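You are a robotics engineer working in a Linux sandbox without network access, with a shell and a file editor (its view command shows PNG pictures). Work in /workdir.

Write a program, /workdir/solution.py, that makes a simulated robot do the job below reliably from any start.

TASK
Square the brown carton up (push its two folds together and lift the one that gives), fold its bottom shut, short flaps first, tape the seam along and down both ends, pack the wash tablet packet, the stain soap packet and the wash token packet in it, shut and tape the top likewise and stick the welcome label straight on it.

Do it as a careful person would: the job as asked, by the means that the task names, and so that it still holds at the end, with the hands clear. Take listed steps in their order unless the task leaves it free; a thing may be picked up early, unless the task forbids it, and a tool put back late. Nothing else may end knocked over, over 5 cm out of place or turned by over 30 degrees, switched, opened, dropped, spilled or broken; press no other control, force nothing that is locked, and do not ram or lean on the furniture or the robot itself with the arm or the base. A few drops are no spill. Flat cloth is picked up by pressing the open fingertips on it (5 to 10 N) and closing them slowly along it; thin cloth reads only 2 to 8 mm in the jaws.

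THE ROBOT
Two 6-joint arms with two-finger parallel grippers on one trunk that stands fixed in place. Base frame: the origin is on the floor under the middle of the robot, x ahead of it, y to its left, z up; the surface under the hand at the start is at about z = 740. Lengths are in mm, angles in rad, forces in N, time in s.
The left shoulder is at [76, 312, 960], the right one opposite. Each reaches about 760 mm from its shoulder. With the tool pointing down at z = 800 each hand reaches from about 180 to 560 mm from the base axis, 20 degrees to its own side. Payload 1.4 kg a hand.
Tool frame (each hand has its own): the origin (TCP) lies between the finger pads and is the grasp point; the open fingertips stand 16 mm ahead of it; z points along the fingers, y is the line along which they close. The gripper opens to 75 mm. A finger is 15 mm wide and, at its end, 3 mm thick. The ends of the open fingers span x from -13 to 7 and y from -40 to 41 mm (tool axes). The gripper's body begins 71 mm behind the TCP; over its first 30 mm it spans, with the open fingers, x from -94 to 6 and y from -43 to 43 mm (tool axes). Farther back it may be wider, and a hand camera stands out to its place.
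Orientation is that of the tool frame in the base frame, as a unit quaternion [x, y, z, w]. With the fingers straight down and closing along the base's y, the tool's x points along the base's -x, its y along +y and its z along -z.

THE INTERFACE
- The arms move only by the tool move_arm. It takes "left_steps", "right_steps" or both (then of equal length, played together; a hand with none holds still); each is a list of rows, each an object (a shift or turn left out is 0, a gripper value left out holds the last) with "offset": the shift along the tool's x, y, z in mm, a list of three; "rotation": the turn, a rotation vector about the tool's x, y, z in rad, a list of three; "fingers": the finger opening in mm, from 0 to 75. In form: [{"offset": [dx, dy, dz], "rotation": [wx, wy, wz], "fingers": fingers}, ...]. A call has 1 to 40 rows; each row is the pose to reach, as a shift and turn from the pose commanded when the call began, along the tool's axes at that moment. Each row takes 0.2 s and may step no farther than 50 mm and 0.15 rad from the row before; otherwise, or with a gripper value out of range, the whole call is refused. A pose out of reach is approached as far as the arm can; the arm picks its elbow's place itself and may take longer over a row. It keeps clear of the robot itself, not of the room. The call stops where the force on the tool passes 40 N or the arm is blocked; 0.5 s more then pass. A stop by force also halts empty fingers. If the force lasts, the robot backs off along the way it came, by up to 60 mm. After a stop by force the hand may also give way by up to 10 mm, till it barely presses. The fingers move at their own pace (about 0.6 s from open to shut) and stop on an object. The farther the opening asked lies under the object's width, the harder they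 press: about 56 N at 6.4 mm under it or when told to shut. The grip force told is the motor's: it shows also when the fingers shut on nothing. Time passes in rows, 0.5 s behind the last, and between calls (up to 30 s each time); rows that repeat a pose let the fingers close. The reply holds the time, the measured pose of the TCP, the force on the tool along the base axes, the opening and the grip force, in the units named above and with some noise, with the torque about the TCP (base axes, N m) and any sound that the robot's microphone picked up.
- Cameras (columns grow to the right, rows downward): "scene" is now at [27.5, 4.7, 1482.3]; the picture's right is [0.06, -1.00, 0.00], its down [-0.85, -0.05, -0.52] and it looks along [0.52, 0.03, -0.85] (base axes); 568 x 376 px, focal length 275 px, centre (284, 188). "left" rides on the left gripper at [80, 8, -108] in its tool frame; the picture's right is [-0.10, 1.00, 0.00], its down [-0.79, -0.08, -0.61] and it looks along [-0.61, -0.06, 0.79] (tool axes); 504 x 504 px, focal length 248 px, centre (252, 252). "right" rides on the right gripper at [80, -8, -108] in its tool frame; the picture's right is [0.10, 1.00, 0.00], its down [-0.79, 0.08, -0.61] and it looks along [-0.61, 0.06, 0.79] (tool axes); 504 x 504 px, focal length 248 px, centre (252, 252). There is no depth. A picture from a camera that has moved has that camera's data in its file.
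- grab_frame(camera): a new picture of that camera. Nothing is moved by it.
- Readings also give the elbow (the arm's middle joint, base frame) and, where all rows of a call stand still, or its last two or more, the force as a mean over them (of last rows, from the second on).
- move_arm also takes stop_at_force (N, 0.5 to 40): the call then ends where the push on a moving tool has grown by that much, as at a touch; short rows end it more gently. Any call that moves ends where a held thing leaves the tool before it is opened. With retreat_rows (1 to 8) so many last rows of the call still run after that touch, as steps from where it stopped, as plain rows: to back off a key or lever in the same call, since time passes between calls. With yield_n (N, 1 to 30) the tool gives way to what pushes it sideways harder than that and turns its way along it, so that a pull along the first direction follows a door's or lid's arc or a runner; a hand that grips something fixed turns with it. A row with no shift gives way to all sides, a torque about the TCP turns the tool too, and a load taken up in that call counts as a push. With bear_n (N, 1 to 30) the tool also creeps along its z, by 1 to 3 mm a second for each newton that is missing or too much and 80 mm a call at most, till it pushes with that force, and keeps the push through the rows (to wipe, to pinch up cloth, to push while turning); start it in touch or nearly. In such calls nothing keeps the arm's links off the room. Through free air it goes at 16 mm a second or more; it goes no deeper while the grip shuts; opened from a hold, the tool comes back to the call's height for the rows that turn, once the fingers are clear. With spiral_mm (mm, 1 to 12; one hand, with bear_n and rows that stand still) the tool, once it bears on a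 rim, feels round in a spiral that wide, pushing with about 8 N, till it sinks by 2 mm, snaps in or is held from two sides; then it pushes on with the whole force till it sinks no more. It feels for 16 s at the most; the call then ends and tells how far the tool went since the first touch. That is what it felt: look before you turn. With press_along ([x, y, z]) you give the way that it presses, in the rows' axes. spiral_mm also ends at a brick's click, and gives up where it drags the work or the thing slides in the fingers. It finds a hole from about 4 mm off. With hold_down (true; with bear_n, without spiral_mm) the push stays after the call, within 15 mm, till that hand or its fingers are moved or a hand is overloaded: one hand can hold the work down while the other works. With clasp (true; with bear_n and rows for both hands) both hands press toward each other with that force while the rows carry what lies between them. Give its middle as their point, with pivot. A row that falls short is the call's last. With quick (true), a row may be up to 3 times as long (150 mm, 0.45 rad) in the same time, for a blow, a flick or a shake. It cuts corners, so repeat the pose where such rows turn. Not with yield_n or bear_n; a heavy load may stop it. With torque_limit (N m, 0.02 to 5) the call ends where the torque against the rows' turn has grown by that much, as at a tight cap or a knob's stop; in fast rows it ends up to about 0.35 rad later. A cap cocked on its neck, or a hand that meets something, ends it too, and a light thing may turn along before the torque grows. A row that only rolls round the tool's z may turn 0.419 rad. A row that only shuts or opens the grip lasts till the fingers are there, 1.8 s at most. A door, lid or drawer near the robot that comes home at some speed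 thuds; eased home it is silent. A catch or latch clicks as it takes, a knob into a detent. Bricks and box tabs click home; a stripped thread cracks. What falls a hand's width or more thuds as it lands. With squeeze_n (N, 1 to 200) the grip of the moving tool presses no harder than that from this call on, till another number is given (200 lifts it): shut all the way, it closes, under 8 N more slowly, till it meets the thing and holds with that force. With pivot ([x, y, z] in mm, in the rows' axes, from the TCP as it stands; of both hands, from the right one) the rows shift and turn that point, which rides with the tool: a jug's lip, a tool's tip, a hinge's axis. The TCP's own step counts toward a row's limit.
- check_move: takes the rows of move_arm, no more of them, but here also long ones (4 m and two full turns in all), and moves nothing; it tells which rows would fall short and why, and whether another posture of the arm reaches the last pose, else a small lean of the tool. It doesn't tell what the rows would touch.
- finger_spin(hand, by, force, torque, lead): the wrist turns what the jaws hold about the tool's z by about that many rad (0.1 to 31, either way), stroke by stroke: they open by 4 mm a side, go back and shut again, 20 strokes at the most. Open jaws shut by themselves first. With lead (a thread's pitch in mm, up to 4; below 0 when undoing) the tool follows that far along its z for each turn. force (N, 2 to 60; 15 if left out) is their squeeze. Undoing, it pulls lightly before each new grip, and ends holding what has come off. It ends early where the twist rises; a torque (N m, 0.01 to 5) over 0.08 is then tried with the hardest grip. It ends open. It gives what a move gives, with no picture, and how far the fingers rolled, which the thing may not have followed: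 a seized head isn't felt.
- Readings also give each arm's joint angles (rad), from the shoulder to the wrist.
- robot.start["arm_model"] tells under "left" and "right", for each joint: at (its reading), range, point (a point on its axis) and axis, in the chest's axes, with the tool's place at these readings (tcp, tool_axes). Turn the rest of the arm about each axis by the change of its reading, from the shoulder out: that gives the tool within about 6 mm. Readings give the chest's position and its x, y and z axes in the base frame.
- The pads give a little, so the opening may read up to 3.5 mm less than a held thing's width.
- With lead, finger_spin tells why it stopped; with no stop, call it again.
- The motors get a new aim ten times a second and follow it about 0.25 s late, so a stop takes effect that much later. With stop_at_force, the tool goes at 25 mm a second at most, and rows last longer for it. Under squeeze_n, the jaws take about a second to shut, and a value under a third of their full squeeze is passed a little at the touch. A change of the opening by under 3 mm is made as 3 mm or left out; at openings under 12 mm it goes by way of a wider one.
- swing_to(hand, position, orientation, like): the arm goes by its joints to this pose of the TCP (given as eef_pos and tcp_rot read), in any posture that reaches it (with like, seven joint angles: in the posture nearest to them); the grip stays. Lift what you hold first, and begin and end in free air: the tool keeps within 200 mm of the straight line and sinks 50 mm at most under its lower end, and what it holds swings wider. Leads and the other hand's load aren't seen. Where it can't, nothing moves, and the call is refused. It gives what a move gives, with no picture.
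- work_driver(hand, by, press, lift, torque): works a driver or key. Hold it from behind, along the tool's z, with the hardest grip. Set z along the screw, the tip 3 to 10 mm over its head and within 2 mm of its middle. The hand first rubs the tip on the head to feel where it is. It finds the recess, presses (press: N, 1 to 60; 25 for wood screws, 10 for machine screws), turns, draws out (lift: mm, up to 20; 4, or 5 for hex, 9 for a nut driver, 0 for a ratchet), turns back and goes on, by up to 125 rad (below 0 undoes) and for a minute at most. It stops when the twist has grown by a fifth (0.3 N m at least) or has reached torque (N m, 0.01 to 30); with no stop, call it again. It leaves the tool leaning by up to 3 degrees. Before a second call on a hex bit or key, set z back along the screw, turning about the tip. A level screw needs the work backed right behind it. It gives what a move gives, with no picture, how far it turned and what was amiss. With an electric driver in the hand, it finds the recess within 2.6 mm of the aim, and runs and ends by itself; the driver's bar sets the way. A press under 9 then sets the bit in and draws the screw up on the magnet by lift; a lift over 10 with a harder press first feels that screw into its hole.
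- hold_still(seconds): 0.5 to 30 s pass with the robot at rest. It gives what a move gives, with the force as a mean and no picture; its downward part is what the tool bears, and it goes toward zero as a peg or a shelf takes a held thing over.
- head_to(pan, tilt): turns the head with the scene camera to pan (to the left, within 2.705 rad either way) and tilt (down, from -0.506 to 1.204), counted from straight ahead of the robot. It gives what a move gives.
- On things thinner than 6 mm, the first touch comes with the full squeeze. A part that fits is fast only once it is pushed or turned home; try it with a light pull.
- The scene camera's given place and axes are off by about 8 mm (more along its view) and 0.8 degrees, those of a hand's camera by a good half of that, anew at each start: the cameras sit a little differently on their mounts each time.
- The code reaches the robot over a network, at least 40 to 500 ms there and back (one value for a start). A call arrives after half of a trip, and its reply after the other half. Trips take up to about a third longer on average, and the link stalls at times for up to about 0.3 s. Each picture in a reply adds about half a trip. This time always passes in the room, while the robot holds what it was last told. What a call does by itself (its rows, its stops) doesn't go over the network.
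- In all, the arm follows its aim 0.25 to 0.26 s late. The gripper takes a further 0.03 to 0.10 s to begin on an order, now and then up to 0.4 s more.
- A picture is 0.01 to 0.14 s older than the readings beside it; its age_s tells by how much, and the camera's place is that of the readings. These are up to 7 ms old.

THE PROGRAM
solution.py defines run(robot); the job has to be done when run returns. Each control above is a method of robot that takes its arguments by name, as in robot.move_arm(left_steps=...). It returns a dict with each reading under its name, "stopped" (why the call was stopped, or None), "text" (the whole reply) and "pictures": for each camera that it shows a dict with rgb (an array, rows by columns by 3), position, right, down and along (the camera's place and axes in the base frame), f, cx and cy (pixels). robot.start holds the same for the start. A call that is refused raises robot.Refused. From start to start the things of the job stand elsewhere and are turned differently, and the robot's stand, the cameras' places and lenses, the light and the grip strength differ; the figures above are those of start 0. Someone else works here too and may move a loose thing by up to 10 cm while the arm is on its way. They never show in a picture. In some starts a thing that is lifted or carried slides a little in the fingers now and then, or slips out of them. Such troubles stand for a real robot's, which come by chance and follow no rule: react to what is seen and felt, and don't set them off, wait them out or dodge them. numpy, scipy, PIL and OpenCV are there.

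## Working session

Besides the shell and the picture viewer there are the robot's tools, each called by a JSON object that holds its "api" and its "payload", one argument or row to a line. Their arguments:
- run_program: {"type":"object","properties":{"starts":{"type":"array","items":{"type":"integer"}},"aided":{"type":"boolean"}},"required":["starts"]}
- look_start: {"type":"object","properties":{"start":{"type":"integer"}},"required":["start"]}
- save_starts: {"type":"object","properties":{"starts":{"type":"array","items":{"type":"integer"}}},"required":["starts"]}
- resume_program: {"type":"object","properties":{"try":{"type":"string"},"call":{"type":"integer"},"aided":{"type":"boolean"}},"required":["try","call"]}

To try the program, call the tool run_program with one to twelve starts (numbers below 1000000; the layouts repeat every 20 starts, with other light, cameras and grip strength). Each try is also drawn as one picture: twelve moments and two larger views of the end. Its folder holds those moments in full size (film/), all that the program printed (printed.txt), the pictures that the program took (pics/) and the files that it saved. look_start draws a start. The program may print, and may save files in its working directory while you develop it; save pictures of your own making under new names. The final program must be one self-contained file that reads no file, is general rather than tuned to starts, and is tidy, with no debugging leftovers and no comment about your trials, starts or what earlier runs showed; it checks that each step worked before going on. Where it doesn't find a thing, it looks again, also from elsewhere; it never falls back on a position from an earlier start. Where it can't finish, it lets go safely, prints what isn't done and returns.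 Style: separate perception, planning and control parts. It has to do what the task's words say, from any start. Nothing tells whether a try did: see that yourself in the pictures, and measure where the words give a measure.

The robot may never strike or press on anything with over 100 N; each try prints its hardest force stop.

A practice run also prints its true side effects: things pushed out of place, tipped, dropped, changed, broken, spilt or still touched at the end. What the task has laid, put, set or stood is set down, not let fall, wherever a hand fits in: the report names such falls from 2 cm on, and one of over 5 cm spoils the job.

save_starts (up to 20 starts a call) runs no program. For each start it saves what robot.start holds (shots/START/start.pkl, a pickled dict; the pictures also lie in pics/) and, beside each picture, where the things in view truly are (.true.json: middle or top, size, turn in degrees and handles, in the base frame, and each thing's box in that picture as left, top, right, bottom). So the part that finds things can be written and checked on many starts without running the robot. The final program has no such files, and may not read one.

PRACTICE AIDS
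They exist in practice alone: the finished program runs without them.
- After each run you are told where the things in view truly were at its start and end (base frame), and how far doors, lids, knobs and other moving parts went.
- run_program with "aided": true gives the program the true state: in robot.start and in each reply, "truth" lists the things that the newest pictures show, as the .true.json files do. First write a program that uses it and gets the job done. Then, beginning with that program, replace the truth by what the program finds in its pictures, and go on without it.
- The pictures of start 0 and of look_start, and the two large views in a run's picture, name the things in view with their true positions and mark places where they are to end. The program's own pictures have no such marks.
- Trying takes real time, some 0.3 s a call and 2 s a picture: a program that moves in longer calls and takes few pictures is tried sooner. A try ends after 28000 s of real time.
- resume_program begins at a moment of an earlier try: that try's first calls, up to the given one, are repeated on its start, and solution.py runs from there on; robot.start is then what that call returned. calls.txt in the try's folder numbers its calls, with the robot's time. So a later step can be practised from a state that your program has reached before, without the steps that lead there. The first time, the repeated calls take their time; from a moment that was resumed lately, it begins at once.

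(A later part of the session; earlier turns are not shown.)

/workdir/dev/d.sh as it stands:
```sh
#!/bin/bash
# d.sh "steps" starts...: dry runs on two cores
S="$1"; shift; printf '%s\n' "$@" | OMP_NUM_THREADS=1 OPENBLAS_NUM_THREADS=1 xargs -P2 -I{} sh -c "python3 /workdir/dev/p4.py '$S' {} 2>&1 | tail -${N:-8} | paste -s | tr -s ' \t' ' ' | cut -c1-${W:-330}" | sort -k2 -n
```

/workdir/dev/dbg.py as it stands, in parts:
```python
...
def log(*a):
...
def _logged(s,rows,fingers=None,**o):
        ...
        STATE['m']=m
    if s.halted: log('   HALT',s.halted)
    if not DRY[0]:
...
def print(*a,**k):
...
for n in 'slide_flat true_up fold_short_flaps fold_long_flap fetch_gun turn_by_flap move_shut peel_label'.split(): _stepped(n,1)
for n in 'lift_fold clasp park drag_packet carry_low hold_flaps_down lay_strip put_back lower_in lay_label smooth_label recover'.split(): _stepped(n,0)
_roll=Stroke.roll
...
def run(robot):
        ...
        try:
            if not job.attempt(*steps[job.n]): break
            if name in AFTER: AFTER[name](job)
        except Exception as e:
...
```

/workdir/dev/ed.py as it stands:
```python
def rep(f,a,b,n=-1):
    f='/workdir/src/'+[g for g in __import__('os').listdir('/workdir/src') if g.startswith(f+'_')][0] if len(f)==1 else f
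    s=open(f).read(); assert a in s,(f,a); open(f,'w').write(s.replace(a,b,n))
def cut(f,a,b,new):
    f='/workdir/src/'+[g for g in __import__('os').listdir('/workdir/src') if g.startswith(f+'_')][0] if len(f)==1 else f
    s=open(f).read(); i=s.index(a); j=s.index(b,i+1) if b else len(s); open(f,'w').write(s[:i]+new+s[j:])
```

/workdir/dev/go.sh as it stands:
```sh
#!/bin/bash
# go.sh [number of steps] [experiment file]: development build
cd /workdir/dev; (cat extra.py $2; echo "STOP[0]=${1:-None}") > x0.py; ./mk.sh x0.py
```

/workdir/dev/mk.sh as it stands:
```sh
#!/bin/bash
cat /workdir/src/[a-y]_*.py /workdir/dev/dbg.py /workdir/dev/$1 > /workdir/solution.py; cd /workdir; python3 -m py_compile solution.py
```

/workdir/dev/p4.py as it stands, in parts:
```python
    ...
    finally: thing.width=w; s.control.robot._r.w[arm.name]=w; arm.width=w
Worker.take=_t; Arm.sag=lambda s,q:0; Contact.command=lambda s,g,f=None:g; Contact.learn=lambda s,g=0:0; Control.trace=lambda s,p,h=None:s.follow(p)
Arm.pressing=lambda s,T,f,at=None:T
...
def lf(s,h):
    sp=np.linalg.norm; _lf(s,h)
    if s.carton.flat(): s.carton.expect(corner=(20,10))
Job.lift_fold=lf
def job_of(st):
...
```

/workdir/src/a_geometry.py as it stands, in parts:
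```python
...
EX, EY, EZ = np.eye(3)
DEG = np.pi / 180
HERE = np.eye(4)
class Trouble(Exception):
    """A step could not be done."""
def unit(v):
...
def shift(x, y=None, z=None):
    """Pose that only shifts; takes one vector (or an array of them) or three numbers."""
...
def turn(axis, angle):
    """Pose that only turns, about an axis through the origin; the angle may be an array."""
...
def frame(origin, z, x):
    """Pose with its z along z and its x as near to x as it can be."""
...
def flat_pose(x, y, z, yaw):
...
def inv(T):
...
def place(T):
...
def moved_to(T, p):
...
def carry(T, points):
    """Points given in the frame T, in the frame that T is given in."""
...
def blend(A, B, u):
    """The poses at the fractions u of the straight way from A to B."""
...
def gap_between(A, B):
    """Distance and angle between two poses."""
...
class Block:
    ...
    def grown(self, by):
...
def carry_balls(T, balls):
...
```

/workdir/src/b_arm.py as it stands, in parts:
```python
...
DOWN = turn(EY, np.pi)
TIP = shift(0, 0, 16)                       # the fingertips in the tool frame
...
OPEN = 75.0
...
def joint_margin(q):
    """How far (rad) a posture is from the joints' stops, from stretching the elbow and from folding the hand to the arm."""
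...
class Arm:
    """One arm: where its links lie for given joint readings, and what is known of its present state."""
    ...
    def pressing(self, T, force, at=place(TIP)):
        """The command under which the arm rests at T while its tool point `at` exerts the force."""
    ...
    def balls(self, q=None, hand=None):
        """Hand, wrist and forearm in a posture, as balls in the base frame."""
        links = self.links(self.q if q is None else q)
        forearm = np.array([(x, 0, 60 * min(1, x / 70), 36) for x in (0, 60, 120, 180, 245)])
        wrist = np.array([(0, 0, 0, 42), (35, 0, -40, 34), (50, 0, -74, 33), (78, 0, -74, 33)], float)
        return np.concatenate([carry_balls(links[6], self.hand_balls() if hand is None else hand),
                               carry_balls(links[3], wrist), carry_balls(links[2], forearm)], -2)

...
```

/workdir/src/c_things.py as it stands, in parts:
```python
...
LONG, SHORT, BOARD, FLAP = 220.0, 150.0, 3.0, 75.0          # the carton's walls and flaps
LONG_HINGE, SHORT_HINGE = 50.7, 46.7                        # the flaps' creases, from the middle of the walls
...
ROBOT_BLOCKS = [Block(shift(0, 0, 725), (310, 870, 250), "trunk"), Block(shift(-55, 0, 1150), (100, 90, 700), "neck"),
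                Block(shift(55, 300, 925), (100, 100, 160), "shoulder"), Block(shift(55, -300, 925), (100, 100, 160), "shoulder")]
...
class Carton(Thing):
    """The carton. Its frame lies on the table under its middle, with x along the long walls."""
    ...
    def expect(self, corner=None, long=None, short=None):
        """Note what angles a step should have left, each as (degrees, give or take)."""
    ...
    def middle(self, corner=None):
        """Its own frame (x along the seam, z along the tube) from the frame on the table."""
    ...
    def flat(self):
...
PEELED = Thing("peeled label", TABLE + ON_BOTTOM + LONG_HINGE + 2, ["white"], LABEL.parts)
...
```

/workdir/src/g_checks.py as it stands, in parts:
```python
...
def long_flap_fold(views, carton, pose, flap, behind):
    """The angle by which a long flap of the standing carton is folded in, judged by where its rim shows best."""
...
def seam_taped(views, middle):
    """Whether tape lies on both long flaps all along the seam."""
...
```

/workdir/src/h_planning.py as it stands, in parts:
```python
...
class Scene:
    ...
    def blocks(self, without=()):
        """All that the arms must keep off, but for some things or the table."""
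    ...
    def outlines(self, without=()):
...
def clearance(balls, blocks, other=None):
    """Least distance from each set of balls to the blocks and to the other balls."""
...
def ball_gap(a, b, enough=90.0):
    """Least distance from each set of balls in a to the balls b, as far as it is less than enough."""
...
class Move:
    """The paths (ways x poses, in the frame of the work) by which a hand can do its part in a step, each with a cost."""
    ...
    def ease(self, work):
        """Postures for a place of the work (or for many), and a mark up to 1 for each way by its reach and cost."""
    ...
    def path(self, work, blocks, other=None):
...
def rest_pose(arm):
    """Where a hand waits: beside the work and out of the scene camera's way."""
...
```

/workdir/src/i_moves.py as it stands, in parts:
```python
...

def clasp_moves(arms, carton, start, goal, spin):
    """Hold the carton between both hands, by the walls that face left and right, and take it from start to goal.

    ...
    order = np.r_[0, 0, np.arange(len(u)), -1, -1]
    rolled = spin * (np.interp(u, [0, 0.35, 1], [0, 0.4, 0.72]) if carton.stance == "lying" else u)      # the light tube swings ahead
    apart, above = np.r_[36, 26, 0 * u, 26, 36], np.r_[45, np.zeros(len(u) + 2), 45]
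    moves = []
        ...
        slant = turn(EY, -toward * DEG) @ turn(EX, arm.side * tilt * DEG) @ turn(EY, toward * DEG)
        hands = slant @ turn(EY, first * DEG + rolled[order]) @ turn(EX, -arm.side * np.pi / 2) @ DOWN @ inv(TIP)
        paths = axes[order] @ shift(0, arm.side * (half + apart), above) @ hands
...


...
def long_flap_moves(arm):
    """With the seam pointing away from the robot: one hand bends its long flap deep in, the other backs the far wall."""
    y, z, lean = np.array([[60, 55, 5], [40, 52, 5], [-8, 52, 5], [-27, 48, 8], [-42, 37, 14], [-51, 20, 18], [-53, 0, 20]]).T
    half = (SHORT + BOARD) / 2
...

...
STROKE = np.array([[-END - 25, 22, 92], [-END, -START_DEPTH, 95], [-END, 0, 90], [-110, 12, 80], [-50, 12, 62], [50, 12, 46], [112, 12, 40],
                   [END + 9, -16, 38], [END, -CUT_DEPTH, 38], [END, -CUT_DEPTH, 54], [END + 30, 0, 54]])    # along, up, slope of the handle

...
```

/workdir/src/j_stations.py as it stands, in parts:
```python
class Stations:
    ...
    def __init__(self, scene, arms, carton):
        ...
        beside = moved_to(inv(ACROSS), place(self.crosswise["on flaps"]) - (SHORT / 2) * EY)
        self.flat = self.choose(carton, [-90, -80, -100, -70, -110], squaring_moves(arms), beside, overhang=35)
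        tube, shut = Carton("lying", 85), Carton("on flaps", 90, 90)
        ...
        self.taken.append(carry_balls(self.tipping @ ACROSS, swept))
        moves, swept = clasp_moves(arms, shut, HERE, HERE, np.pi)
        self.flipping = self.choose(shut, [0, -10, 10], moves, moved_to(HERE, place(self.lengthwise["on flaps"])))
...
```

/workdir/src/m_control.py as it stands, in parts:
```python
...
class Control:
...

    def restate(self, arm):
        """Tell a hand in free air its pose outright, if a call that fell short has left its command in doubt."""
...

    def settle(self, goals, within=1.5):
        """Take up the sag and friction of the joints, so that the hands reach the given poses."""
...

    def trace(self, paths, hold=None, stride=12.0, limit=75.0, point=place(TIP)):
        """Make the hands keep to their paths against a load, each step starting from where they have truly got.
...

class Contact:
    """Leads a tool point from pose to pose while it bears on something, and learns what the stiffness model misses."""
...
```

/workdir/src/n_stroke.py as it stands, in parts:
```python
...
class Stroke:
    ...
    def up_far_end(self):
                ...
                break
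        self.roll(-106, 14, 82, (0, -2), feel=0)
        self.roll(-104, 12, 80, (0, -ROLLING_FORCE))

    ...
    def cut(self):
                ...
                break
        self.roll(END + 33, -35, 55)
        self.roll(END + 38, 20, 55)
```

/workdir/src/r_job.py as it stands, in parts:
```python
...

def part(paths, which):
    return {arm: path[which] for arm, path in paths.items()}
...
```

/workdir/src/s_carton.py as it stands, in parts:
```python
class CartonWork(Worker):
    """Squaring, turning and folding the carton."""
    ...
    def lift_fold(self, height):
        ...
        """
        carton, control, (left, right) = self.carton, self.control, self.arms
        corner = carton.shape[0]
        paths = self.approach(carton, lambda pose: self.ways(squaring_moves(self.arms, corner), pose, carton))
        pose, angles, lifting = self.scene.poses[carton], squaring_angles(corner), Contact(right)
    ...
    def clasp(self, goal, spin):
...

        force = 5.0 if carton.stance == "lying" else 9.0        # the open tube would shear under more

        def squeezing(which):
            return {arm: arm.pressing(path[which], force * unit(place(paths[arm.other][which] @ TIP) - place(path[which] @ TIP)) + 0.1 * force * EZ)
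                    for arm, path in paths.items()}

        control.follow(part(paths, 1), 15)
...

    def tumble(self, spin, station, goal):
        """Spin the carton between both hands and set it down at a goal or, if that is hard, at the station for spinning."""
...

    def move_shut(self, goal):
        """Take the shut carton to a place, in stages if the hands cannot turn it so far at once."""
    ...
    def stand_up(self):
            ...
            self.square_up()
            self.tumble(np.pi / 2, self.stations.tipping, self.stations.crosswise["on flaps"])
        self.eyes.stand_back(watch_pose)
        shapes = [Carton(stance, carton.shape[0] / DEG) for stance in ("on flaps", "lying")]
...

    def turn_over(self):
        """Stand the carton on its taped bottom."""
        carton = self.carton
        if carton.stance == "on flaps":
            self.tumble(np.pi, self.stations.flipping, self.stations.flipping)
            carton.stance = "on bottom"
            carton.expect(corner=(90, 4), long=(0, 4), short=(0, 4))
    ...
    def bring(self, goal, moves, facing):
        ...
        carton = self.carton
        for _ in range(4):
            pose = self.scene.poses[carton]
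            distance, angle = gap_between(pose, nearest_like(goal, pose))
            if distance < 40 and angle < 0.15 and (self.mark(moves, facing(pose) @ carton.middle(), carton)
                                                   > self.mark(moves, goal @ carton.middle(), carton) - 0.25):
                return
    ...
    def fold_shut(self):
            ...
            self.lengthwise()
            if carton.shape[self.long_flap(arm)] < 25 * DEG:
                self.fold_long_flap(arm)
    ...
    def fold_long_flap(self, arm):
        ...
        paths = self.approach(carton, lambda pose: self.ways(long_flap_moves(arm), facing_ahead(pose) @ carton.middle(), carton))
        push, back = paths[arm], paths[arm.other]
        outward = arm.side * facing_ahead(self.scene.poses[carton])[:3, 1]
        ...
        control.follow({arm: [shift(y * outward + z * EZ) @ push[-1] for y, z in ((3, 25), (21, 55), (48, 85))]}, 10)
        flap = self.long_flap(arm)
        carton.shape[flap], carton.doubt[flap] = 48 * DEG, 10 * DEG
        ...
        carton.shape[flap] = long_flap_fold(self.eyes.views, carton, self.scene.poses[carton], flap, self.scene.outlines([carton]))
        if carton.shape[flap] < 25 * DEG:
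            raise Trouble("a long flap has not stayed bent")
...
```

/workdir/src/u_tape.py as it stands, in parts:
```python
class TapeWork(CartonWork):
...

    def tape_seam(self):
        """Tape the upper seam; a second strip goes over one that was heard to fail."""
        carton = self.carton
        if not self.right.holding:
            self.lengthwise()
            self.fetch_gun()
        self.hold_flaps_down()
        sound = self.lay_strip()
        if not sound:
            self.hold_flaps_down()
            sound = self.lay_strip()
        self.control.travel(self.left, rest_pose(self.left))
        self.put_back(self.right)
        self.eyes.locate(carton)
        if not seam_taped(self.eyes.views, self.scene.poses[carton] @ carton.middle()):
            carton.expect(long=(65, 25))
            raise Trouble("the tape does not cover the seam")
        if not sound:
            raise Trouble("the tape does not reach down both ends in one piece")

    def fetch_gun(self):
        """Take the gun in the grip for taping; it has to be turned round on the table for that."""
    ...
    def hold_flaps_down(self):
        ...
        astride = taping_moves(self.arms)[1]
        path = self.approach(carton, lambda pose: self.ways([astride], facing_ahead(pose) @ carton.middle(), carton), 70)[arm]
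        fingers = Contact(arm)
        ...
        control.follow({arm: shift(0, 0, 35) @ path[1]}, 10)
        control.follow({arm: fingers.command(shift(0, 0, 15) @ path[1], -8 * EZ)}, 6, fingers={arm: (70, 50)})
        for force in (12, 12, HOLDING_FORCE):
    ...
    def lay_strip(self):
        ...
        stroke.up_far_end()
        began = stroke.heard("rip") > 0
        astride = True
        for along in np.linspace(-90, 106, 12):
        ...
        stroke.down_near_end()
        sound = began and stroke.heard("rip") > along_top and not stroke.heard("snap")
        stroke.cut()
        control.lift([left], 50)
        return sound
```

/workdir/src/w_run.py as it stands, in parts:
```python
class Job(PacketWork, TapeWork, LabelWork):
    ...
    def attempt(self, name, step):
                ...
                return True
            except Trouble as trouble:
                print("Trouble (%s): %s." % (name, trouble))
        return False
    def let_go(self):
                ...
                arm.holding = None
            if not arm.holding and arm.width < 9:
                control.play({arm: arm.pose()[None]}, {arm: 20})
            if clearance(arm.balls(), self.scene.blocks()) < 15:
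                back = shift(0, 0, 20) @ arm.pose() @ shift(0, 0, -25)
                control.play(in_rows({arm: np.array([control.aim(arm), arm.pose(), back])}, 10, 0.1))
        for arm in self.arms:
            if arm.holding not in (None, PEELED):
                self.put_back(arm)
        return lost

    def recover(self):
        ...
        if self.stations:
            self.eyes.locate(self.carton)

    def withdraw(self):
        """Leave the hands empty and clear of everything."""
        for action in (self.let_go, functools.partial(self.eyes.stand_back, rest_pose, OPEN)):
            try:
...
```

```bash
cd /workdir/runs; for d in 090_start10 090_start13 090_start14; do echo == $d; awk '/STEP stand the/,/CK 4-/' $d/log.txt | grep -E "STEP|^   #.* [lr] \[.*|box|SEE" | awk '/STEP clasp/{n=0} {n++} n>9 && n<22' | cut -c1-100 | tail -12; done; grep -h -o "side effects[^;]*;" /dev/null; cat 090_start14/printed.txt | cut -c1-200 | head
```

```text
== 090_start10
   #679 t948 l [358  74 820] lag [ 3  5 -5] F [0 4 1] w 0.0 m0.34
   #679 t948 r [ 343 -144  816] lag [ 1 -3 -5] F [ 1 -2 -2] w 0.0 m0.28
      box [382 -40 -95] z831 tilt7 up92 W64 
   #680 t953 l [366  74 939] lag [-2 -1  0] F [-3  0  0] w 0.0 m0.32
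   #680 t953 r [ 366 -138  936] lag [-1 -1  0] F [-1  0  0] w 0.0 m0.28
      box [375 -34 -76] z866 tilt0 up180 W61 
   #681 t955 l [369  74 901] lag [ 0 -1  2] F [1 1 2] w 0.0 m0.32
   #681 t955 r [ 368 -137  898] lag [1 0 3] F [-1  0  0] w 0.0 m0.27
      box [376 -32 -76] z866 tilt0 up180 W61 
   #682 t958 l [371 108 889] lag [-3 -1 -3] F [-1  0 -1] w 0.0 m0.30
   #682 t958 r [ 371 -168  894] lag [1 1 1] F [-1  0  1] w 0.0 m0.31
   #683 t959 l [372 119 935] lag [-3  1 -3] F [-1 -1  0] w 0.0 m0.28
== 090_start13
      box [334 -18 -85] z818 tilt0 up90 W79 
   #268 t450 l [301  88 819] lag [ 1  1 -1] F [0 4 0] w 0.0 m0.31
   #268 t450 r [ 320 -132  817] lag [ 0 -4 -6] F [-1 -2  0] w 0.0 m0.28
      box [331 -21 -86] z831 tilt7 up91 W67 
   #269 t455 l [321  93 936] lag [ 0 -1  0] F [-2 -1  1] w 0.0 m0.25
   #269 t455 r [ 321 -123  934] lag [ 0  0 -1] F [0 0 0] w 0.0 m0.25
      box [325 -15 -66] z867 tilt1 up179 W65 
   #270 t457 l [322  94 896] lag [1 0 0] F [-1 -2  1] w 0.0 m0.25
   #270 t457 r [ 322 -122  896] lag [1 0 0] F [-1  1  2] w 0.0 m0.25
      box [325 -14 -66] z866 tilt0 up180 W65 
   #271 t460 l [324 124 895] lag [-1 -1  3] F [-1 -1  1] w 0.0 m0.26
   #271 t460 r [ 323 -152  894] lag [0 1 2] F [-1  2 -2] w 0.0 m0.29
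== 090_start14
   #171 t283 l [301 129 817] lag [ 1  4 -6] F [ 1  2 -2] w 0.0 m0.24
   #171 t283 r [310 -92 815] lag [ 1 -3 -4] F [ 1 -3 -2] w 0.0 m0.27
      box [340  16 -88] z832 tilt7 up92 W66 
   #172 t288 l [308 109 938] lag [0 2 0] F [-3 -2  1] w 0.0 m0.23
   #172 t288 r [ 311 -108  932] lag [ 1  1 -2] F [1 0 0] w 0.0 m0.27
      box [308   1 -77] z866 tilt0 up180 W65 
   #173 t290 l [308 108 900] lag [0 1 1] F [-2  0  1] w 0.0 m0.22
   #173 t290 r [ 311 -110  896] lag [1 0 0] F [0 1 0] w 0.0 m0.26
      box [308   0 -77] z866 tilt0 up180 W64 
   #174 t292 l [310 137 894] lag [-1 -1  1] F [-1 -2  1] w 0.0 m0.25
   #174 t292 r [ 313 -139  896] lag [0 1 3] F [-1  0  0] w 0.0 m0.29
   #175 t294 l [309 146 938] lag [-1 -2  1] F [ 0 -1 -2] w 0.0 m0.26
Trouble (stand the carton up): the carton did not stand up.
Trouble (tape the bottom): a move ended early: right hand out of reach, approached as far as the arm can: row 9 (row 9: the arm would meet the other arm; short by 7.0 mm and 0.0 rad).
Trouble (tape the bottom): a move was refused: row 1 steps farther than a row can; nothing moved.
Trouble (tape the bottom): a move was refused: row 1 steps farther than a row can; nothing moved.
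Trouble (tape the bottom): a move was refused: row 1 steps farther than a row can; nothing moved.
Trouble (clear the hands): a move was refused: row 1 steps farther than a row can; nothing moved.
Not done: tape the bottom
```

```bash
cd /workdir/dev; sed -n 1,137p ../src/c_things.py
```

```text
# ======================================================================================================================
# Models: the things of the job
# ======================================================================================================================

TABLE = 740.0
LONG, SHORT, BOARD, FLAP = 220.0, 150.0, 3.0, 75.0          # the carton's walls and flaps
LONG_HINGE, SHORT_HINGE = 50.7, 46.7                        # the flaps' creases, from the middle of the walls
ON_FLAPS, ON_BOTTOM = LONG_HINGE + FLAP + 0.7, LONG_HINGE + 2.0     # height of the middle of a standing carton
FLOOR = BOARD / 2 - SHORT_HINGE                             # its inside floor, from that middle


def carton_blocks(pose, corner=np.pi / 2, upper=0, lower=0):
    """Walls and flaps of the carton, whose frame has x along the seam and z along the tube.

    `corner` is the angle between its walls; `upper` and `lower` tell how far the flaps are folded in, going round
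    from the long one at +y to the short one at +x.
    """
    c, s = SHORT / 2 * np.cos(corner), SHORT / 2 * np.sin(corner)
    folds = np.array([[-LONG / 2 - c, s, 0], [LONG / 2 - c, s, 0], [LONG / 2 + c, -s, 0], [-LONG / 2 + c, -s, 0]])
    blocks = []
    for i in range(4):
        a, b = folds[i], folds[(i + 1) % 4]
        length, hinge = np.linalg.norm(b - a), (LONG_HINGE, SHORT_HINGE)[i % 2]
        wall = pose @ frame((a + b) / 2, EZ, b - a) @ shift(0, BOARD / 2, 0)
        blocks.append(Block(wall, (length, BOARD, 2 * hinge), "wall"))
        for up, angles, end in ((1, upper, "upper"), (-1, lower, "lower")):
            flap = wall @ shift(0, 0, up * hinge) @ turn(EX, up * np.resize(angles, 4)[i]) @ shift(0, 0, up * (FLAP / 2 + 0.7))
            blocks.append(Block(flap, (length - 6, BOARD, FLAP), end + " flap"))
    return blocks


ROBOT_BLOCKS = [Block(shift(0, 0, 725), (310, 870, 250), "trunk"), Block(shift(-55, 0, 1150), (100, 90, 700), "neck"),
                Block(shift(55, 300, 925), (100, 100, 160), "shoulder"), Block(shift(55, -300, 925), (100, 100, 160), "shoulder")]
TABLE_BLOCK = Block(shift(700, 0, TABLE - 50), (1100, 2000, 100), "table")


class Thing:
    """A thing that rests on the table: its visible blocks, their colours and the height of its frame."""
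    doubt = ()          # how uncertain the numbers of its shape are, if it has any
    weight = width = 0.0

    def __init__(self, name, level, colours, parts, bulk=None, period=np.pi):
        self.name, self.level, self.colours, self.period = name, level, colours, period
        self.parts, self.bulk = parts, bulk or parts        # parts are fitted to pictures; bulk is kept clear of
        self.size = 2 * parts[0].half

    def outline(self, pose, change=()):
        return [b.carried(pose) for b in self.parts]

    def blocks(self, pose):
        return [b.carried(pose) for b in self.bulk]

    def balls(self):
        return np.concatenate([b.balls(35) for b in self.bulk])

    def hull(self):
        """Balls that stand for it while it is carried."""
        return self.balls()

    def reshape(self, change):
        """Take over a change of shape that a fit has found."""


class Carton(Thing):
    """The carton. Its frame lies on the table under its middle, with x along the long walls."""
    name, level, colours, period = "carton", TABLE, ["card", "tape"], np.pi

    def __init__(self, stance="lying", corner=2, upper=0):
        self.stance = stance                                        # "lying", "on flaps" or "on bottom"
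        self.shape = np.r_[corner, np.resize(upper, 4)] * DEG       # angle between the walls, folds of the upper flaps
        self.doubt = np.full(5, 1e-3)

    def expect(self, corner=None, long=None, short=None):
        """Note what angles a step should have left, each as (degrees, give or take)."""
        for where, told in (([0], corner), ([1, 3], long), ([2, 4], short)):
            if told:
                self.shape[where], self.doubt[where] = told[0] * DEG, told[1] * DEG

    def middle(self, corner=None):
        """Its own frame (x along the seam, z along the tube) from the frame on the table."""
        if self.stance == "lying":
            return shift(0, 0, BOARD + SHORT / 2 * np.sin(self.shape[0] if corner is None else corner)) @ turn(EX, -np.pi / 2)
        return shift(0, 0, ON_FLAPS if self.stance == "on flaps" else ON_BOTTOM)

    def outline(self, pose, change=()):
        shape = self.shape + (change if len(change) else 0)
        return carton_blocks(pose @ self.middle(shape[0]), shape[0], shape[1:], np.pi / 2 * (self.stance == "on bottom"))

    def reshape(self, change):
        self.shape, self.doubt = self.shape + change, np.minimum(self.doubt, 3 * DEG)

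    def flat(self):
        return self.shape[0] < 12 * DEG

    blocks = outline
    parts = bulk = property(lambda self: self.outline(np.eye(4)))


class Packet(Thing):
    weight, squeeze = 1.0, 14.0

    def __init__(self, name, colour, size):
        super().__init__(name, TABLE + size[2] / 2, [colour], [Block(np.eye(4), size)])
        self.width, self.opening = size[1], min(OPEN, size[1] + 22)


TABLETS, SOAP, TOKENS = PACKETS = [Packet("wash tablet packet", "blue", (88, 54, 36)), Packet("stain soap packet", "green", (84, 50, 30)),
                                   Packet("wash token packet", "yellow", (62, 34, 30))]
LEAFLET = Thing("leaflet", TABLE, ["white"], [Block(turn(EY, 29.5 * DEG) @ shift(2, 0, 152), (4, 420, 304))], period=2 * np.pi)
LEAFLET.bulk = [Block(turn(EY, 29.5 * DEG) @ shift(30, 0, 152), (60, 420, 304))]

# The label's frame has y along its length, toward the back of the feeder over whose front it hangs.
LABEL = Thing("label", TABLE + 75, ["white"], [Block(np.eye(4), (76, 114, 0.6))])
FEEDER_BLOCK = Block(shift(0, 26, -38), (120, 118, 75))
LABEL.bulk = LABEL.parts + [FEEDER_BLOCK]
PEELED = Thing("peeled label", TABLE + ON_BOTTOM + LONG_HINGE + 2, ["white"], LABEL.parts)


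class Gun(Thing):
    """The tape gun. Its frame lies at the middle of its outline: x toward the head, y toward the side of the roll."""
    weight, squeeze, width, opening = 4.7, 200.0, 22.0, 60.0

    def __init__(self):
        handle, roll = Block(shift(-92, -16, 0), (120, self.width, 30)), shift(35, 10, 0)
        rim = [Block(roll @ turn(EZ, k * np.pi / 6) @ shift(42, 0, 0), (20, 27, 48)) for k in range(12)]
        super().__init__("tape gun", TABLE + 29, ["tape", "red"], [handle, Block(roll, (68, 68, 44))] + rim,
                         [handle, Block(roll, (100, 100, 56)), Block(shift(110, -32, 0), (78, 60, 58))], 2 * np.pi)

    def hull(self):
        return np.array([(x, -18, 0, 17) for x in (-140, -110, -80)]
                        + [(35 + 28 * np.cos(a), 10 + 28 * np.sin(a), 0, 30) for a in np.arange(8) * np.pi / 4]
                        + [(x, y, z, 14) for x, y in ((135, -48), (112, -24), (85, -40), (85, -5)) for z in (-15, 15)])


GUN, ROLLER, ROLLER_RADIUS = Gun(), np.array([135, -48, 0.0]), 12.0
```

```bash
cd /workdir/dev; cat > t_tip.py <<'E'
from base import *
def tipping_move(arm, corner, start, goal):
    x, tilt, roll, slope = grid([-60, -30, 0, 30, 60], np.arange(-60, 61, 10), [0, 180], [0, 15, 30, 45])
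    tipped = np.array([0, 0, 15, 30, 45, 60, 75, 90]) * DEG
    tube=Carton("lying",corner)
    own = turn(EX, -tipped) @ shift(0,0,-place(tube.middle())[2])
    balls=carry_balls(own,tube.balls()); lift=-balls[...,2].min(1)
    poses = blend(start, goal, tipped/(np.pi/2)) @ shift(0,0,lift) @ own
    c,s=75*np.cos(corner*DEG),150*np.sin(corner*DEG)
    edge = poses @ shift(c + x, -(LONG_HINGE+FLAP-20), 4.5+s)
    hands = edge @ turn(EX, np.pi/2 - np.maximum(slope*DEG - tipped, 0)) @ turn(EY, tilt*DEG) @ DOWN @ turn(EZ, roll*DEG) @ inv(TIP)
    hands[:,0]=hands[:,0]@shift(0,0,-45)
    return Move(arm, hands, (np.abs(x)/300+0.5*(1-np.cos(tilt*DEG))+slope/150)[:,0], 36), np.c_[x,tilt,roll,slope]
arms=[Arm('left'),Arm('right')]
B=[b.grown(8) for b in ROBOT_BLOCKS]
for x0 in (315,350,390,430):
  for yaw in (-90,-110,-70):
    out=[]
    for arm in arms:
      best=(-9,)
      for xe in (310,350,390):
        for ye in (-70,-90,-110):
          m,par=tipping_move(arm,76,flat_pose(x0,-20,740,yaw*DEG),flat_pose(xe,0,740,ye*DEG))
          mk,w=m.best(HERE,B); q=m.ease(HERE)[0][w]
          best=max(best,(round(mk,2),xe,ye,par[w].astype(int).tolist(),joint_margin(q).round(2)[[0,1,3,7]].tolist()))
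      out.append(best)
    print(x0,yaw,*out)
E
python3 t_tip.py | sed 's/np.float64//g'
```

```text
315 -90 ((0.63), 350, -70, [0, -30, 0, 45], [0.65, 0.66, 0.79, 0.37]) ((0.63), 390, -110, [0, 30, 180, 45], [0.41, 0.38, 0.79, 0.35])
315 -110 ((0.67), 310, -70, [0, -20, 0, 45], [0.49, 0.49, 0.79, 0.33]) ((0.43), 310, -110, [-30, 20, 180, 45], [0.68, 0.72, 0.62, 0.35])
315 -70 ((0.67), 310, -70, [0, -20, 0, 45], [0.56, 0.6, 0.54, 0.33]) ((0.57), 310, -110, [-30, 20, 180, 45], [0.37, 0.33, 0.85, 0.35])
350 -90 ((0.67), 310, -70, [0, -20, 0, 45], [0.85, 0.85, 0.68, 0.33]) ((0.67), 350, -110, [0, 20, 180, 45], [0.59, 0.55, 0.8, 0.32])
350 -110 ((0.67), 310, -70, [0, -20, 0, 45], [0.49, 0.5, 0.79, 0.33]) ((0.67), 350, -110, [0, 20, 180, 45], [0.71, 0.74, 0.68, 0.32])
350 -70 ((0.77), 310, -70, [0, -20, 0, 30], [0.46, 0.47, 0.5, 0.33]) ((0.6), 350, -110, [0, 20, 180, 45], [0.31, 0.28, 0.8, 0.32])
390 -90 ((0.77), 310, -70, [0, -20, 0, 30], [0.64, 0.72, 0.68, 0.33]) ((0.77), 350, -110, [0, 20, 180, 30], [0.41, 0.41, 0.74, 0.32])
390 -110 ((0.67), 310, -70, [0, -20, 0, 45], [0.51, 0.54, 0.77, 0.33]) ((0.77), 350, -110, [0, 20, 180, 30], [0.47, 0.51, 0.56, 0.32])
390 -70 ((0.77), 310, -70, [0, -20, 0, 30], [0.47, 0.5, 0.53, 0.33]) ((0.67), 350, -110, [0, 20, 180, 45], [0.34, 0.34, 0.84, 0.32])
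430 -90 ((0.85), 310, -70, [0, -20, 0, 15], [0.52, 0.6, 0.73, 0.33]) ((0.77), 350, -110, [0, 20, 180, 30], [0.4, 0.44, 0.8, 0.32])
430 -110 ((0.74), 310, -70, [0, -20, 0, 30], [0.29, 0.39, 0.81, 0.33]) ((0.83), 390, -110, [0, 30, 180, 15], [0.36, 0.47, 0.75, 0.35])
430 -70 ((0.83), 350, -70, [0, -30, 0, 15], [0.36, 0.45, 0.7, 0.37]) ((0.67), 350, -110, [0, 20, 180, 45], [0.4, 0.42, 0.84, 0.32])
```

```bash
cd /workdir/dev; python3 - <<'E'
from ed import *
# ---- standing the tube up by one flap
rep('i','''def clasp_moves(arms''','''TIPPING = np.array([0, 0, 10, 20, 30, 45, 60, 75, 90]) * DEG


def tipped(tube, start, goal):
    """Poses of the lying tube while it tips over its far edge and is brought to a goal."""
    reach, height = LONG_HINGE + FLAP, place(tube.middle())[2]
    rolled = shift(0, reach, 0) @ turn(EX, -TIPPING) @ shift(0, -reach, 0)
    home = np.clip(TIPPING / (45 * DEG) - 1, 0, 1)
    return blend(start, goal @ shift(0, -reach - height, 0), home) @ shift(0, 0, 4 * np.sin(np.pi * home)) @ rolled


def tipping_move(arm, tube, poses):
    """Take the near upper flap of the lying tube between the jaws and carry it through those poses.

    The hand comes down on it at a slope, and keeps that slope until the rising flap lies along its fingers.
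    """
    x, tilt, roll, slope = grid([-50, -25, 0, 25, 50], np.arange(-50, 51, 10), [0, 180], [20, 30, 45])
    corner = tube.shape[0]
    flap = poses @ shift(SHORT / 2 * np.cos(corner) + x, 11 - LONG_HINGE - FLAP, 1.5 * BOARD + SHORT * np.sin(corner))
    hands = flap @ turn(EX, np.pi / 2 - np.maximum(slope * DEG - TIPPING, 0)) @ turn(EY, tilt * DEG) @ DOWN @ turn(EZ, roll * DEG)
    paths = hands @ shift(0, 0, np.r_[-55, np.full(len(TIPPING) - 1, -5)])
    paths = np.concatenate([paths, shift(0, 0, 55) @ paths[:, -1:]], 1)
    return Move(arm, paths, (np.abs(x) / 200 + 0.5 * (1 - np.cos(tilt * DEG)) + (slope - 20) / 80)[:, 0], 44)


def clasp_moves(arms''')
rep('i','''    rolled = spin * (np.interp(u, [0, 0.35, 1], [0, 0.4, 0.72]) if carton.stance == "lying" else u)      # the light tube swings ahead
''','')
rep('i','first * DEG + rolled[order]','first * DEG + spin * u[order]')
cut('j','''        self.flat = self.choose(''','''        moves, swept = clasp_moves(arms, shut''','''        tube, shut = Carton("lying", 76), Carton("on flaps", 90, 90)
        tipping = tipped(tube, shift(-55, 0, 0), shift(-55, 0, 0))
        self.flat = self.choose(carton, [-90, -80, -100, -70, -110], squaring_moves(arms) + [tipping_move(arms[0], tube, tipping)],
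                                beside, overhang=35)
        self.taken += [carry_balls(self.flat @ pose, tube.balls()) for pose in tipping]
''')
rep('s','''
        force = 5.0 if carton.stance == "lying" else 9.0        # the open tube would shear under more

        def squeezing(which):
            return {arm: arm.pressing(path[which], force * unit(place(paths[arm.other][which] @ TIP) - place(path[which] @ TIP)) + 0.1 * force * EZ)
''','''
        def squeezing(which):
            return {arm: arm.pressing(path[which], 9 * unit(place(paths[arm.other][which] @ TIP) - place(path[which] @ TIP)) + EZ)
''')
cut('s','''    def tumble(self''','''    def move_shut(''','')
rep('s','''            self.tumble(np.pi / 2, self.stations.tipping, self.stations.crosswise["on flaps"])
''','''            self.tip_up()
''')
rep('s','''    def turn_over(self):
        """Stand the carton on its taped bottom."""
        carton = self.carton
        if carton.stance == "on flaps":
            self.tumble(np.pi, self.stations.flipping, self.stations.flipping)
''','''    def tip_up(self):
        """Lift the lying tube by its near upper flap, over its far edge, until it stands."""
        carton, control = self.carton, self.control

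        def plan(pose):
            goals = [shift(-nearer, 0, 0) @ self.stations.crosswise["on flaps"] for nearer in (0, 35, 70)]
            moves = [tipping_move(arm, carton, tipped(carton, facing_right(pose), goal)) for goal in goals for arm in self.arms]
            marks = [self.mark([move], HERE, carton) - 0.1 * (k // 2) for k, move in enumerate(moves)]
            plan.goal = goals[np.argmax(marks) // 2]
            return self.ways([moves[np.argmax(marks)]], HERE, carton)

        (arm, path), = self.approach(carton, plan, 44).items()
        level = np.flatnonzero(gap_between(path[0], path)[1] < 0.1)[-1]
        control.settle({arm: path[0]})
        control.follow({arm: path[1]}, 10)
        control.settle({arm: path[1]})
        control.grip([arm], 20)
        control.follow({arm: path[2:level + 1]}, 8)
        control.grip([arm], 0, squeeze_n=200)
        control.follow({arm: path[level:-1]}, 10, 0.06)
        control.settle({arm: path[-2]})
        control.grip([arm], 50)
        control.follow({arm: path[-1]})
        self.scene.poses[carton] = plan.goal

    def turn_over(self):
        """Stand the carton on its taped bottom."""
        carton, station = self.carton, self.stations.flipping
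        if carton.stance == "on flaps":
            pose = self.scene.poses[carton]
            if self.mark(clasp_moves(self.arms, carton, pose, nearest_like(station, pose), np.pi)[0], HERE, carton) < 0.3:
                self.move_shut(station)
            self.clasp(nearest_like(station, self.scene.poses[carton]), np.pi)
''')
# ---- long flaps
cut('s','''        push, back = paths[arm], paths[arm.other]''','''        flap = self.long_flap(arm)''','''        push, back, work = paths[arm], paths[arm.other], facing_ahead(self.scene.poses[carton]) @ carton.middle()
        outward, hinge = arm.side * work[:3, 1], carry(work, [0, arm.side * (SHORT + BOARD) / 2, LONG_HINGE])
        control.follow({arm: push[1], arm.other: blend(back[0], back[1], 0.9)}, 10)
        control.settle({arm: push[1], arm.other: back[1]}, 3)
        force = backing = 1.0
        for _ in range(24):     # each hand pushes only square to the card, so that it does not slide on it
            inward, up = (hinge - arm.tip()) @ outward, (arm.tip() - hinge)[2]
            angle = np.arctan2(inward, up) + 12 * DEG
            if angle > 99 * DEG or force > 11:
                break
            way, along = -np.cos(angle) * outward - np.sin(angle) * EZ, np.cos(angle) * EZ - np.sin(angle) * outward
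            tip = hinge + np.clip(np.hypot(inward, up), 44, 53) * along
            hand = moved_to(blend(push[1], push[-1], np.clip(angle / (90 * DEG), 0, 1)), tip) @ inv(TIP)
            control.follow({arm: arm.pressing(hand, force * way),
                            arm.other: arm.other.pressing(back[1], (backing + force * np.cos(angle)) * outward - EZ)}, 7)
            force = max(force + 0.13 * (tip - arm.tip()) @ way, 0)
            backing += 0.1 * (place(back[1] @ TIP) - arm.other.tip()) @ outward
        control.follow({arm: shift(0, 0, 4) @ arm.pose(), arm.other: back[0]}, 8)
        control.follow({arm: [shift(y * outward + z * EZ) @ push[-1] for y, z in ((3, 25), (21, 55), (48, 85))]}, 10)
''')
rep('i',"[[60, 55, 5], [40, 52, 5], [-8, 52, 5], [-27, 48, 8], [-42, 37, 14], [-51, 20, 18], [-53, 0, 20]]","[[60, 55, 5], [16, 50, 5], [-25, 44, 10], [-44, 25, 15], [-51, 0, 20]]")
rep('s','''            if carton.shape[self.long_flap(arm)] < 25 * DEG:''','''            if carton.shape[self.long_flap(arm)] < BENT:''')
rep('s','''        if carton.shape[flap] < 25 * DEG:''','''        if carton.shape[flap] < BENT:''')
rep('s','''def part(paths, which):''','''BENT = 35 * DEG        # a long flap that leans in this far can be pressed flat from above


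def part(paths, which):''')
cut('m','''    def trace(self''','''class Contact''','\n')
# ---- upper arm
rep('b','''        """Hand, wrist and forearm in a posture, as balls in the base frame."""
        links = self.links(self.q if q is None else q)
''','''        """Hand, wrist, forearm and upper arm in a posture, as balls in the base frame."""
        links = self.links(self.q if q is None else q)
        upper = np.array([(0, 0, z, 40) for z in (120, 170, 220)], float)
''')
rep('b',"carry_balls(links[2], forearm)], -2)","carry_balls(links[2], forearm), carry_balls(links[1], upper)], -2)")
# ---- taping
rep('n','''        self.roll(-106, 14, 82, (0, -2), feel=0)
''','''        for _ in range(4):
            self.roll(-102, 15, 82, (0, -1), feel=0, gain=0.8)
            if self.at()[0] > -107:
                break
''')
rep('n','''self.roll(-104, 12, 80, (0, -ROLLING_FORCE))''','''self.roll(-101, 12, 80, (0, -ROLLING_FORCE))''')
rep('n','''        self.roll(END + 33, -35, 55)
        self.roll(END + 38, 20, 55)
''','''        self.roll(END + 30, -38, 55)
''')
rep('i',"[END + 30, 0, 54]]","[END + 30, -38, 54]]")
E
grep -n "lag(" ../src/*.py | cut -c1-120; python3 - <<'E'
import sys; sys.path.insert(0,'/workdir/dev')
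s=open('/workdir/src/m_control.py').read(); i=s.index('def settle'); print(repr(s[i:i+600]))
E
```

```text
../src/m_control.py:147:    def lag(self, arm):
../src/m_control.py:171:            if done > way[-1] - 3 or max(self.lag(arm) for arm in paths) > limit:
'def settle(self, goals, within=1.5):\n        """Take up the sag and friction of the joints, so that the hands reach the given poses."""\n        for _ in range(3):\n            if all(np.linalg.norm(place(T @ TIP) - arm.tip()) < within for arm, T in goals.items()):\n                break\n            self.follow({arm: self.corrected(arm, T) for arm, T in goals.items()})\n\n    def trace(self, paths, hold=None, stride=12.0, limit=75.0, point=place(TIP)):\n        """Make the hands keep to their paths against a load, each step starting from where they have truly got.\n\n        Hands in `hold` are kept a'Traceback (most recent call last):
  File "<stdin>", line 114, in <module>
  File "/workdir/dev/ed.py", line 3, in rep
    s=open(f).read(); assert a in s,(f,a); open(f,'w').write(s.replace(a,b,n))
                             ^^^^^^
AssertionError: ('/workdir/src/s_carton.py', 'def part(paths, which):')
```

```bash
cd /workdir/dev; python3 - <<'E'
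from ed import *
rep('s','''class CartonWork(Worker):''','''BENT = 35 * DEG        # a long flap that leans in this far can be pressed flat from above


class CartonWork(Worker):''')
cut('m','''    def trace(self''','''class Contact''','\n')
cut('m','''    def lag(self''','''    def settle''','')
rep('b','''        """Hand, wrist and forearm in a posture, as balls in the base frame."""
        links = self.links(self.q if q is None else q)
''','''        """Hand, wrist, forearm and upper arm in a posture, as balls in the base frame."""
        links = self.links(self.q if q is None else q)
        upper = np.array([(0, 0, z, 40) for z in (120, 170, 220)], float)
''')
rep('b',"carry_balls(links[2], forearm)], -2)","carry_balls(links[2], forearm), carry_balls(links[1], upper)], -2)")
rep('n','''        self.roll(-106, 14, 82, (0, -2), feel=0)
''','''        for _ in range(4):
            self.roll(-102, 15, 82, (0, -1), feel=0, gain=0.8)
            if self.at()[0] > -107:
                break
''')
rep('n','''self.roll(-104, 12, 80, (0, -ROLLING_FORCE))''','''self.roll(-101, 12, 80, (0, -ROLLING_FORCE))''')
rep('n','''        self.roll(END + 33, -35, 55)
        self.roll(END + 38, 20, 55)
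''','''        self.roll(END + 30, -38, 55)
''')
rep('i',"[END + 30, 0, 54]]","[END + 30, -38, 54]]")
# recovery
rep('m','''    def restate(self, arm):''','''    def ease_off(self, arm, fingers=None):
        """Stop pressing and draw a hand back a little, as far as that can be done."""
        back = shift(0, 0, 20) @ arm.pose() @ shift(0, 0, -25)
        self.play(in_rows({arm: np.array([self.aim(arm), arm.pose()])}, 10, 0.1), fingers)
        self.play(in_rows({arm: np.array([self.aim(arm), back])}, 10, 0.1))

    def restate(self, arm):''')
cut('w','''            if not arm.holding and arm.width < 9:''','''        return lost''','''            if clearance(arm.balls(), self.scene.blocks()) < 15:
                control.ease_off(arm, None if arm.holding else {arm: max(arm.width, 20)})
        for arm in self.arms:
            if arm.holding not in (None, PEELED):
                with contextlib.suppress(Trouble):
                    control.travel(arm.other, rest_pose(arm.other))
                self.put_back(arm)
''')
rep('w','''            except Trouble as trouble:
                print("Trouble (%s): %s." % (name, trouble))''','''            except Exception as trouble:
                print("Trouble (%s): %s." % (name, trouble))''')
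rep('w','''            except Trouble as trouble:
                print("Trouble (clear''','''            except Exception as trouble:
                print("Trouble (clear''')
E
cat ../src/g_checks.py; sed -i 's/; Control.trace=lambda s,p,h=None:s.follow(p)//' p4.py
```

```text
# ======================================================================================================================
# Perception: telling whether a step has worked
# ======================================================================================================================


def colour_share(views, points, colours, behind=()):
    """Of the points that the views show, the share that has one of some colours; 0 if they show hardly any."""
    found = np.concatenate([view.sample(coloured(view, colours), view.project(points))[view.shows(points, behind)] for view in views])
    return found.mean() if len(found) > len(points) / 5 else 0.0


def gone(view, thing, pose, behind):
    """Whether bare table shows where a thing should be."""
    drawn = silhouette(view, thing.outline(pose)) & open_to_view(view, behind)
    return drawn.sum() > 40 and coloured(view, ["table"])[drawn].mean() > 0.4


def likeliest(view, cartons, table, behind):
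    """Of some shapes that the carton may have, the one whose silhouette fits the view best."""
    return max(cartons, key=lambda carton: max((overlap for overlap, _ in rough_poses(view, carton, table, behind)), default=0))


def short_flaps_in(view, middle):
    """Whether both short flaps lie level, bright against the dark gap between them. `middle` has its y away from the camera."""
    def brightness(xs):
        points = carry(middle, [(x, y, SHORT_HINGE) for x in xs for y in (12, 22, 32, 42)])
        return np.median(view.sample(view.tones, view.project(points))[:, 0])

    return all(brightness(end * np.array([50, 58, 66])) - brightness(end * np.array([8, 14, 20])) > 0.25 for end in (1, -1))


def long_flap_fold(views, carton, pose, flap, behind):
    """The angle by which a long flap of the standing carton is folded in, judged by where its rim shows best."""
    def support(angle):
        blocks = carton.outline(pose, (angle - carton.shape[flap]) * np.eye(5)[flap])
        own = blocks.pop(3 * flap - 2)
        rims = [Outline(view, view.pose, [own], blocks + behind, 3) for view in views]
        return sum((rim.likely.max(1) - 0.25) @ (rim.local[:, 2] > -0.4) for rim in rims)

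    return max(np.arange(-12, 93, 4) * DEG, key=support)


def seam_taped(views, middle):
    """Whether tape lies on both long flaps all along the seam."""
    return all(colour_share(views, carry(middle, [(x, y, LONG_HINGE + 2) for x in np.linspace(-95, 95, 20)]), ["tape"]) > 0.8 for y in (-8, 8))


def shows_inside(view, packet, middle):
    """Whether a packet's colour shows through the mouth of the open carton."""
    mouth = silhouette(view, [Block(middle @ shift(0, 0, SHORT_HINGE), (LONG, SHORT, 1))])
    return np.sum(mouth & coloured(view, packet.colours)) > 60
```

```bash
cd /workdir/dev; python3 - <<'E'
from ed import *
cut('u','''    def tape_seam(self):''','''    def fetch_gun''','''    def tape_seam(self):
        """Tape the upper seam; a second strip goes over one that was heard to fail."""
        carton = self.carton
        if not self.right.holding:
            self.fold_shut()
            self.fetch_gun()
        try:
            sound = self.lay_strip() or self.lay_strip()
            self.put_back(self.right)
            self.eyes.locate(carton)
            if not seam_taped(self.eyes.views, self.scene.poses[carton] @ carton.middle()):
                raise Trouble("the tape does not cover the seam")
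        except Trouble:
            carton.expect(long=(65, 25))
            raise
        if not sound:
            raise Trouble("the tape does not reach down both ends in one piece")

''')
rep('u','''        carton, control, (left, right) = self.carton, self.control, self.arms
        stroke = Stroke(''','''        carton, control, (left, right) = self.carton, self.control, self.arms
        self.hold_flaps_down()
        stroke = Stroke(''')
rep('u','''        began = stroke.heard("rip") > 0
''','''        if not stroke.heard("rip"):
            raise Trouble("the tape does not stick")
''')
rep('u','sound = began and stroke.heard','sound = stroke.heard')
rep('u','''        control.lift([left], 50)
        return sound''','''        control.lift([left], 50)
        control.travel(left, rest_pose(left))
        return sound''')
rep('u',"@ carton.middle(), carton), 70)[arm]","@ carton.middle(), carton), OPEN)[arm]")
rep('u',"fingers={arm: (70, 50)}","fingers={arm: (OPEN, 50)}")
rep('w','''            self.eyes.locate(self.carton)
''','''            self.eyes.locate(self.carton)
            if self.carton.shape[[2, 4]].min() > 45 * DEG:
                for arm in self.arms:
                    self.gauge_long_flap(arm)
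''')
rep('s','''        flap = self.long_flap(arm)
        carton.shape[flap], carton.doubt[flap] = 48 * DEG, 10 * DEG
        self.eyes.confirm(carton, self.arms)
        carton.shape[flap] = long_flap_fold(self.eyes.views, carton, self.scene.poses[carton], flap, self.scene.outlines([carton]))
        if carton.shape[flap] < BENT:
            raise Trouble("a long flap has not stayed bent")
''','''        flap = self.long_flap(arm)
        carton.shape[flap], carton.doubt[flap] = 48 * DEG, 10 * DEG
        self.eyes.confirm(carton, self.arms)
        if self.gauge_long_flap(arm) < BENT:
            raise Trouble("a long flap has not stayed bent")

    def gauge_long_flap(self, arm):
        """Note how far the latest pictures show the long flap on a hand's side to be folded."""
        carton, flap = self.carton, self.long_flap(arm)
        carton.shape[flap] = long_flap_fold(self.eyes.views, carton, self.scene.poses[carton], flap, self.scene.outlines([carton]))
        return carton.shape[flap]
''')
s=open('p4.py').read()
s=s.replace("    if s.carton.flat(): s.carton.expect(corner=(20,10))\n","    s.carton.expect(corner=(76,10)); return 0\n")
open('p4.py','w').write(s)
s=open('dbg.py').read()
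s=s.replace("for n in 'lift_fold clasp","for n in 'lift_fold tip_up clasp")
s=s.replace("""        try:
            if not job.attempt(*steps[job.n]): break""","""        def step(f=steps[job.n][1]):
            try: f()
            except Trouble: raise
            except Exception as e:
                import traceback; log('FAIL',name,''.join(traceback.format_exception(e)[-6:])); raise
        try:
            if not job.attempt(name,step): break""")
s=s.replace("    if s.halted: log('   HALT',s.halted)","    if s.halted: log('   HALT',s.halted,'gap %.0f'%ball_gap(s.left.balls(),s.right.balls()))")
open('dbg.py','w').write(s)
E
time N=12 W=500 ./d.sh 20 3 11 13 0
```

```text
 == 0 FAIL make room the left arm finds no free way route<travel<go_to_start<approach<carry_low<park<clear_packets<make_room<<module> calls 12
 == 3 FAIL make room the left arm finds no free way route<travel<go_to_start<approach<carry_low<park<clear_packets<make_room<<module> calls 4
 == 11 FAIL make room the left arm finds no free way route<travel<go_to_start<approach<carry_low<park<clear_packets<make_room<<module> calls 12
 == 13 FAIL make room the left arm finds no free way route<travel<go_to_start<approach<carry_low<park<clear_packets<make_room<<module> calls 12
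real	0m44.305s
user	1m23.788s
sys	0m3.595s
```

```bash
cd /workdir/dev; sed -i 's/for z in (120, 170, 220)/for z in (165, 215)/' ../src/b_arm.py; time N=12 W=500 ./d.sh 20 3 11 13 0
```

```text
 == 0 [540 280 -92] [320 340 -80] [500 400 -64] gun [ 428 -510 -5] [ 420 -525 40] calls 438
 == 3 make room 19s [540 340 78] [ 440 520 -116] [ 460 420 -158] gun [ 397 -412 -12] [ 395 -425 48] calls 434
 == 11 make room 15s [ 300 420 -161] [420 400 119] [540 260 93] gun [ 492 -509 2] [ 495 -500 47] calls 433
 == 13 [480 420 169] [340 340 45] [ 500 280 -162] gun [ 467 -532 -10] [ 445 -550 35] calls 433
real	1m12.786s
user	2m11.942s
sys	0m4.133s
```

```bash
cd /workdir/dev; ./go.sh
```

```text
(no output)
```

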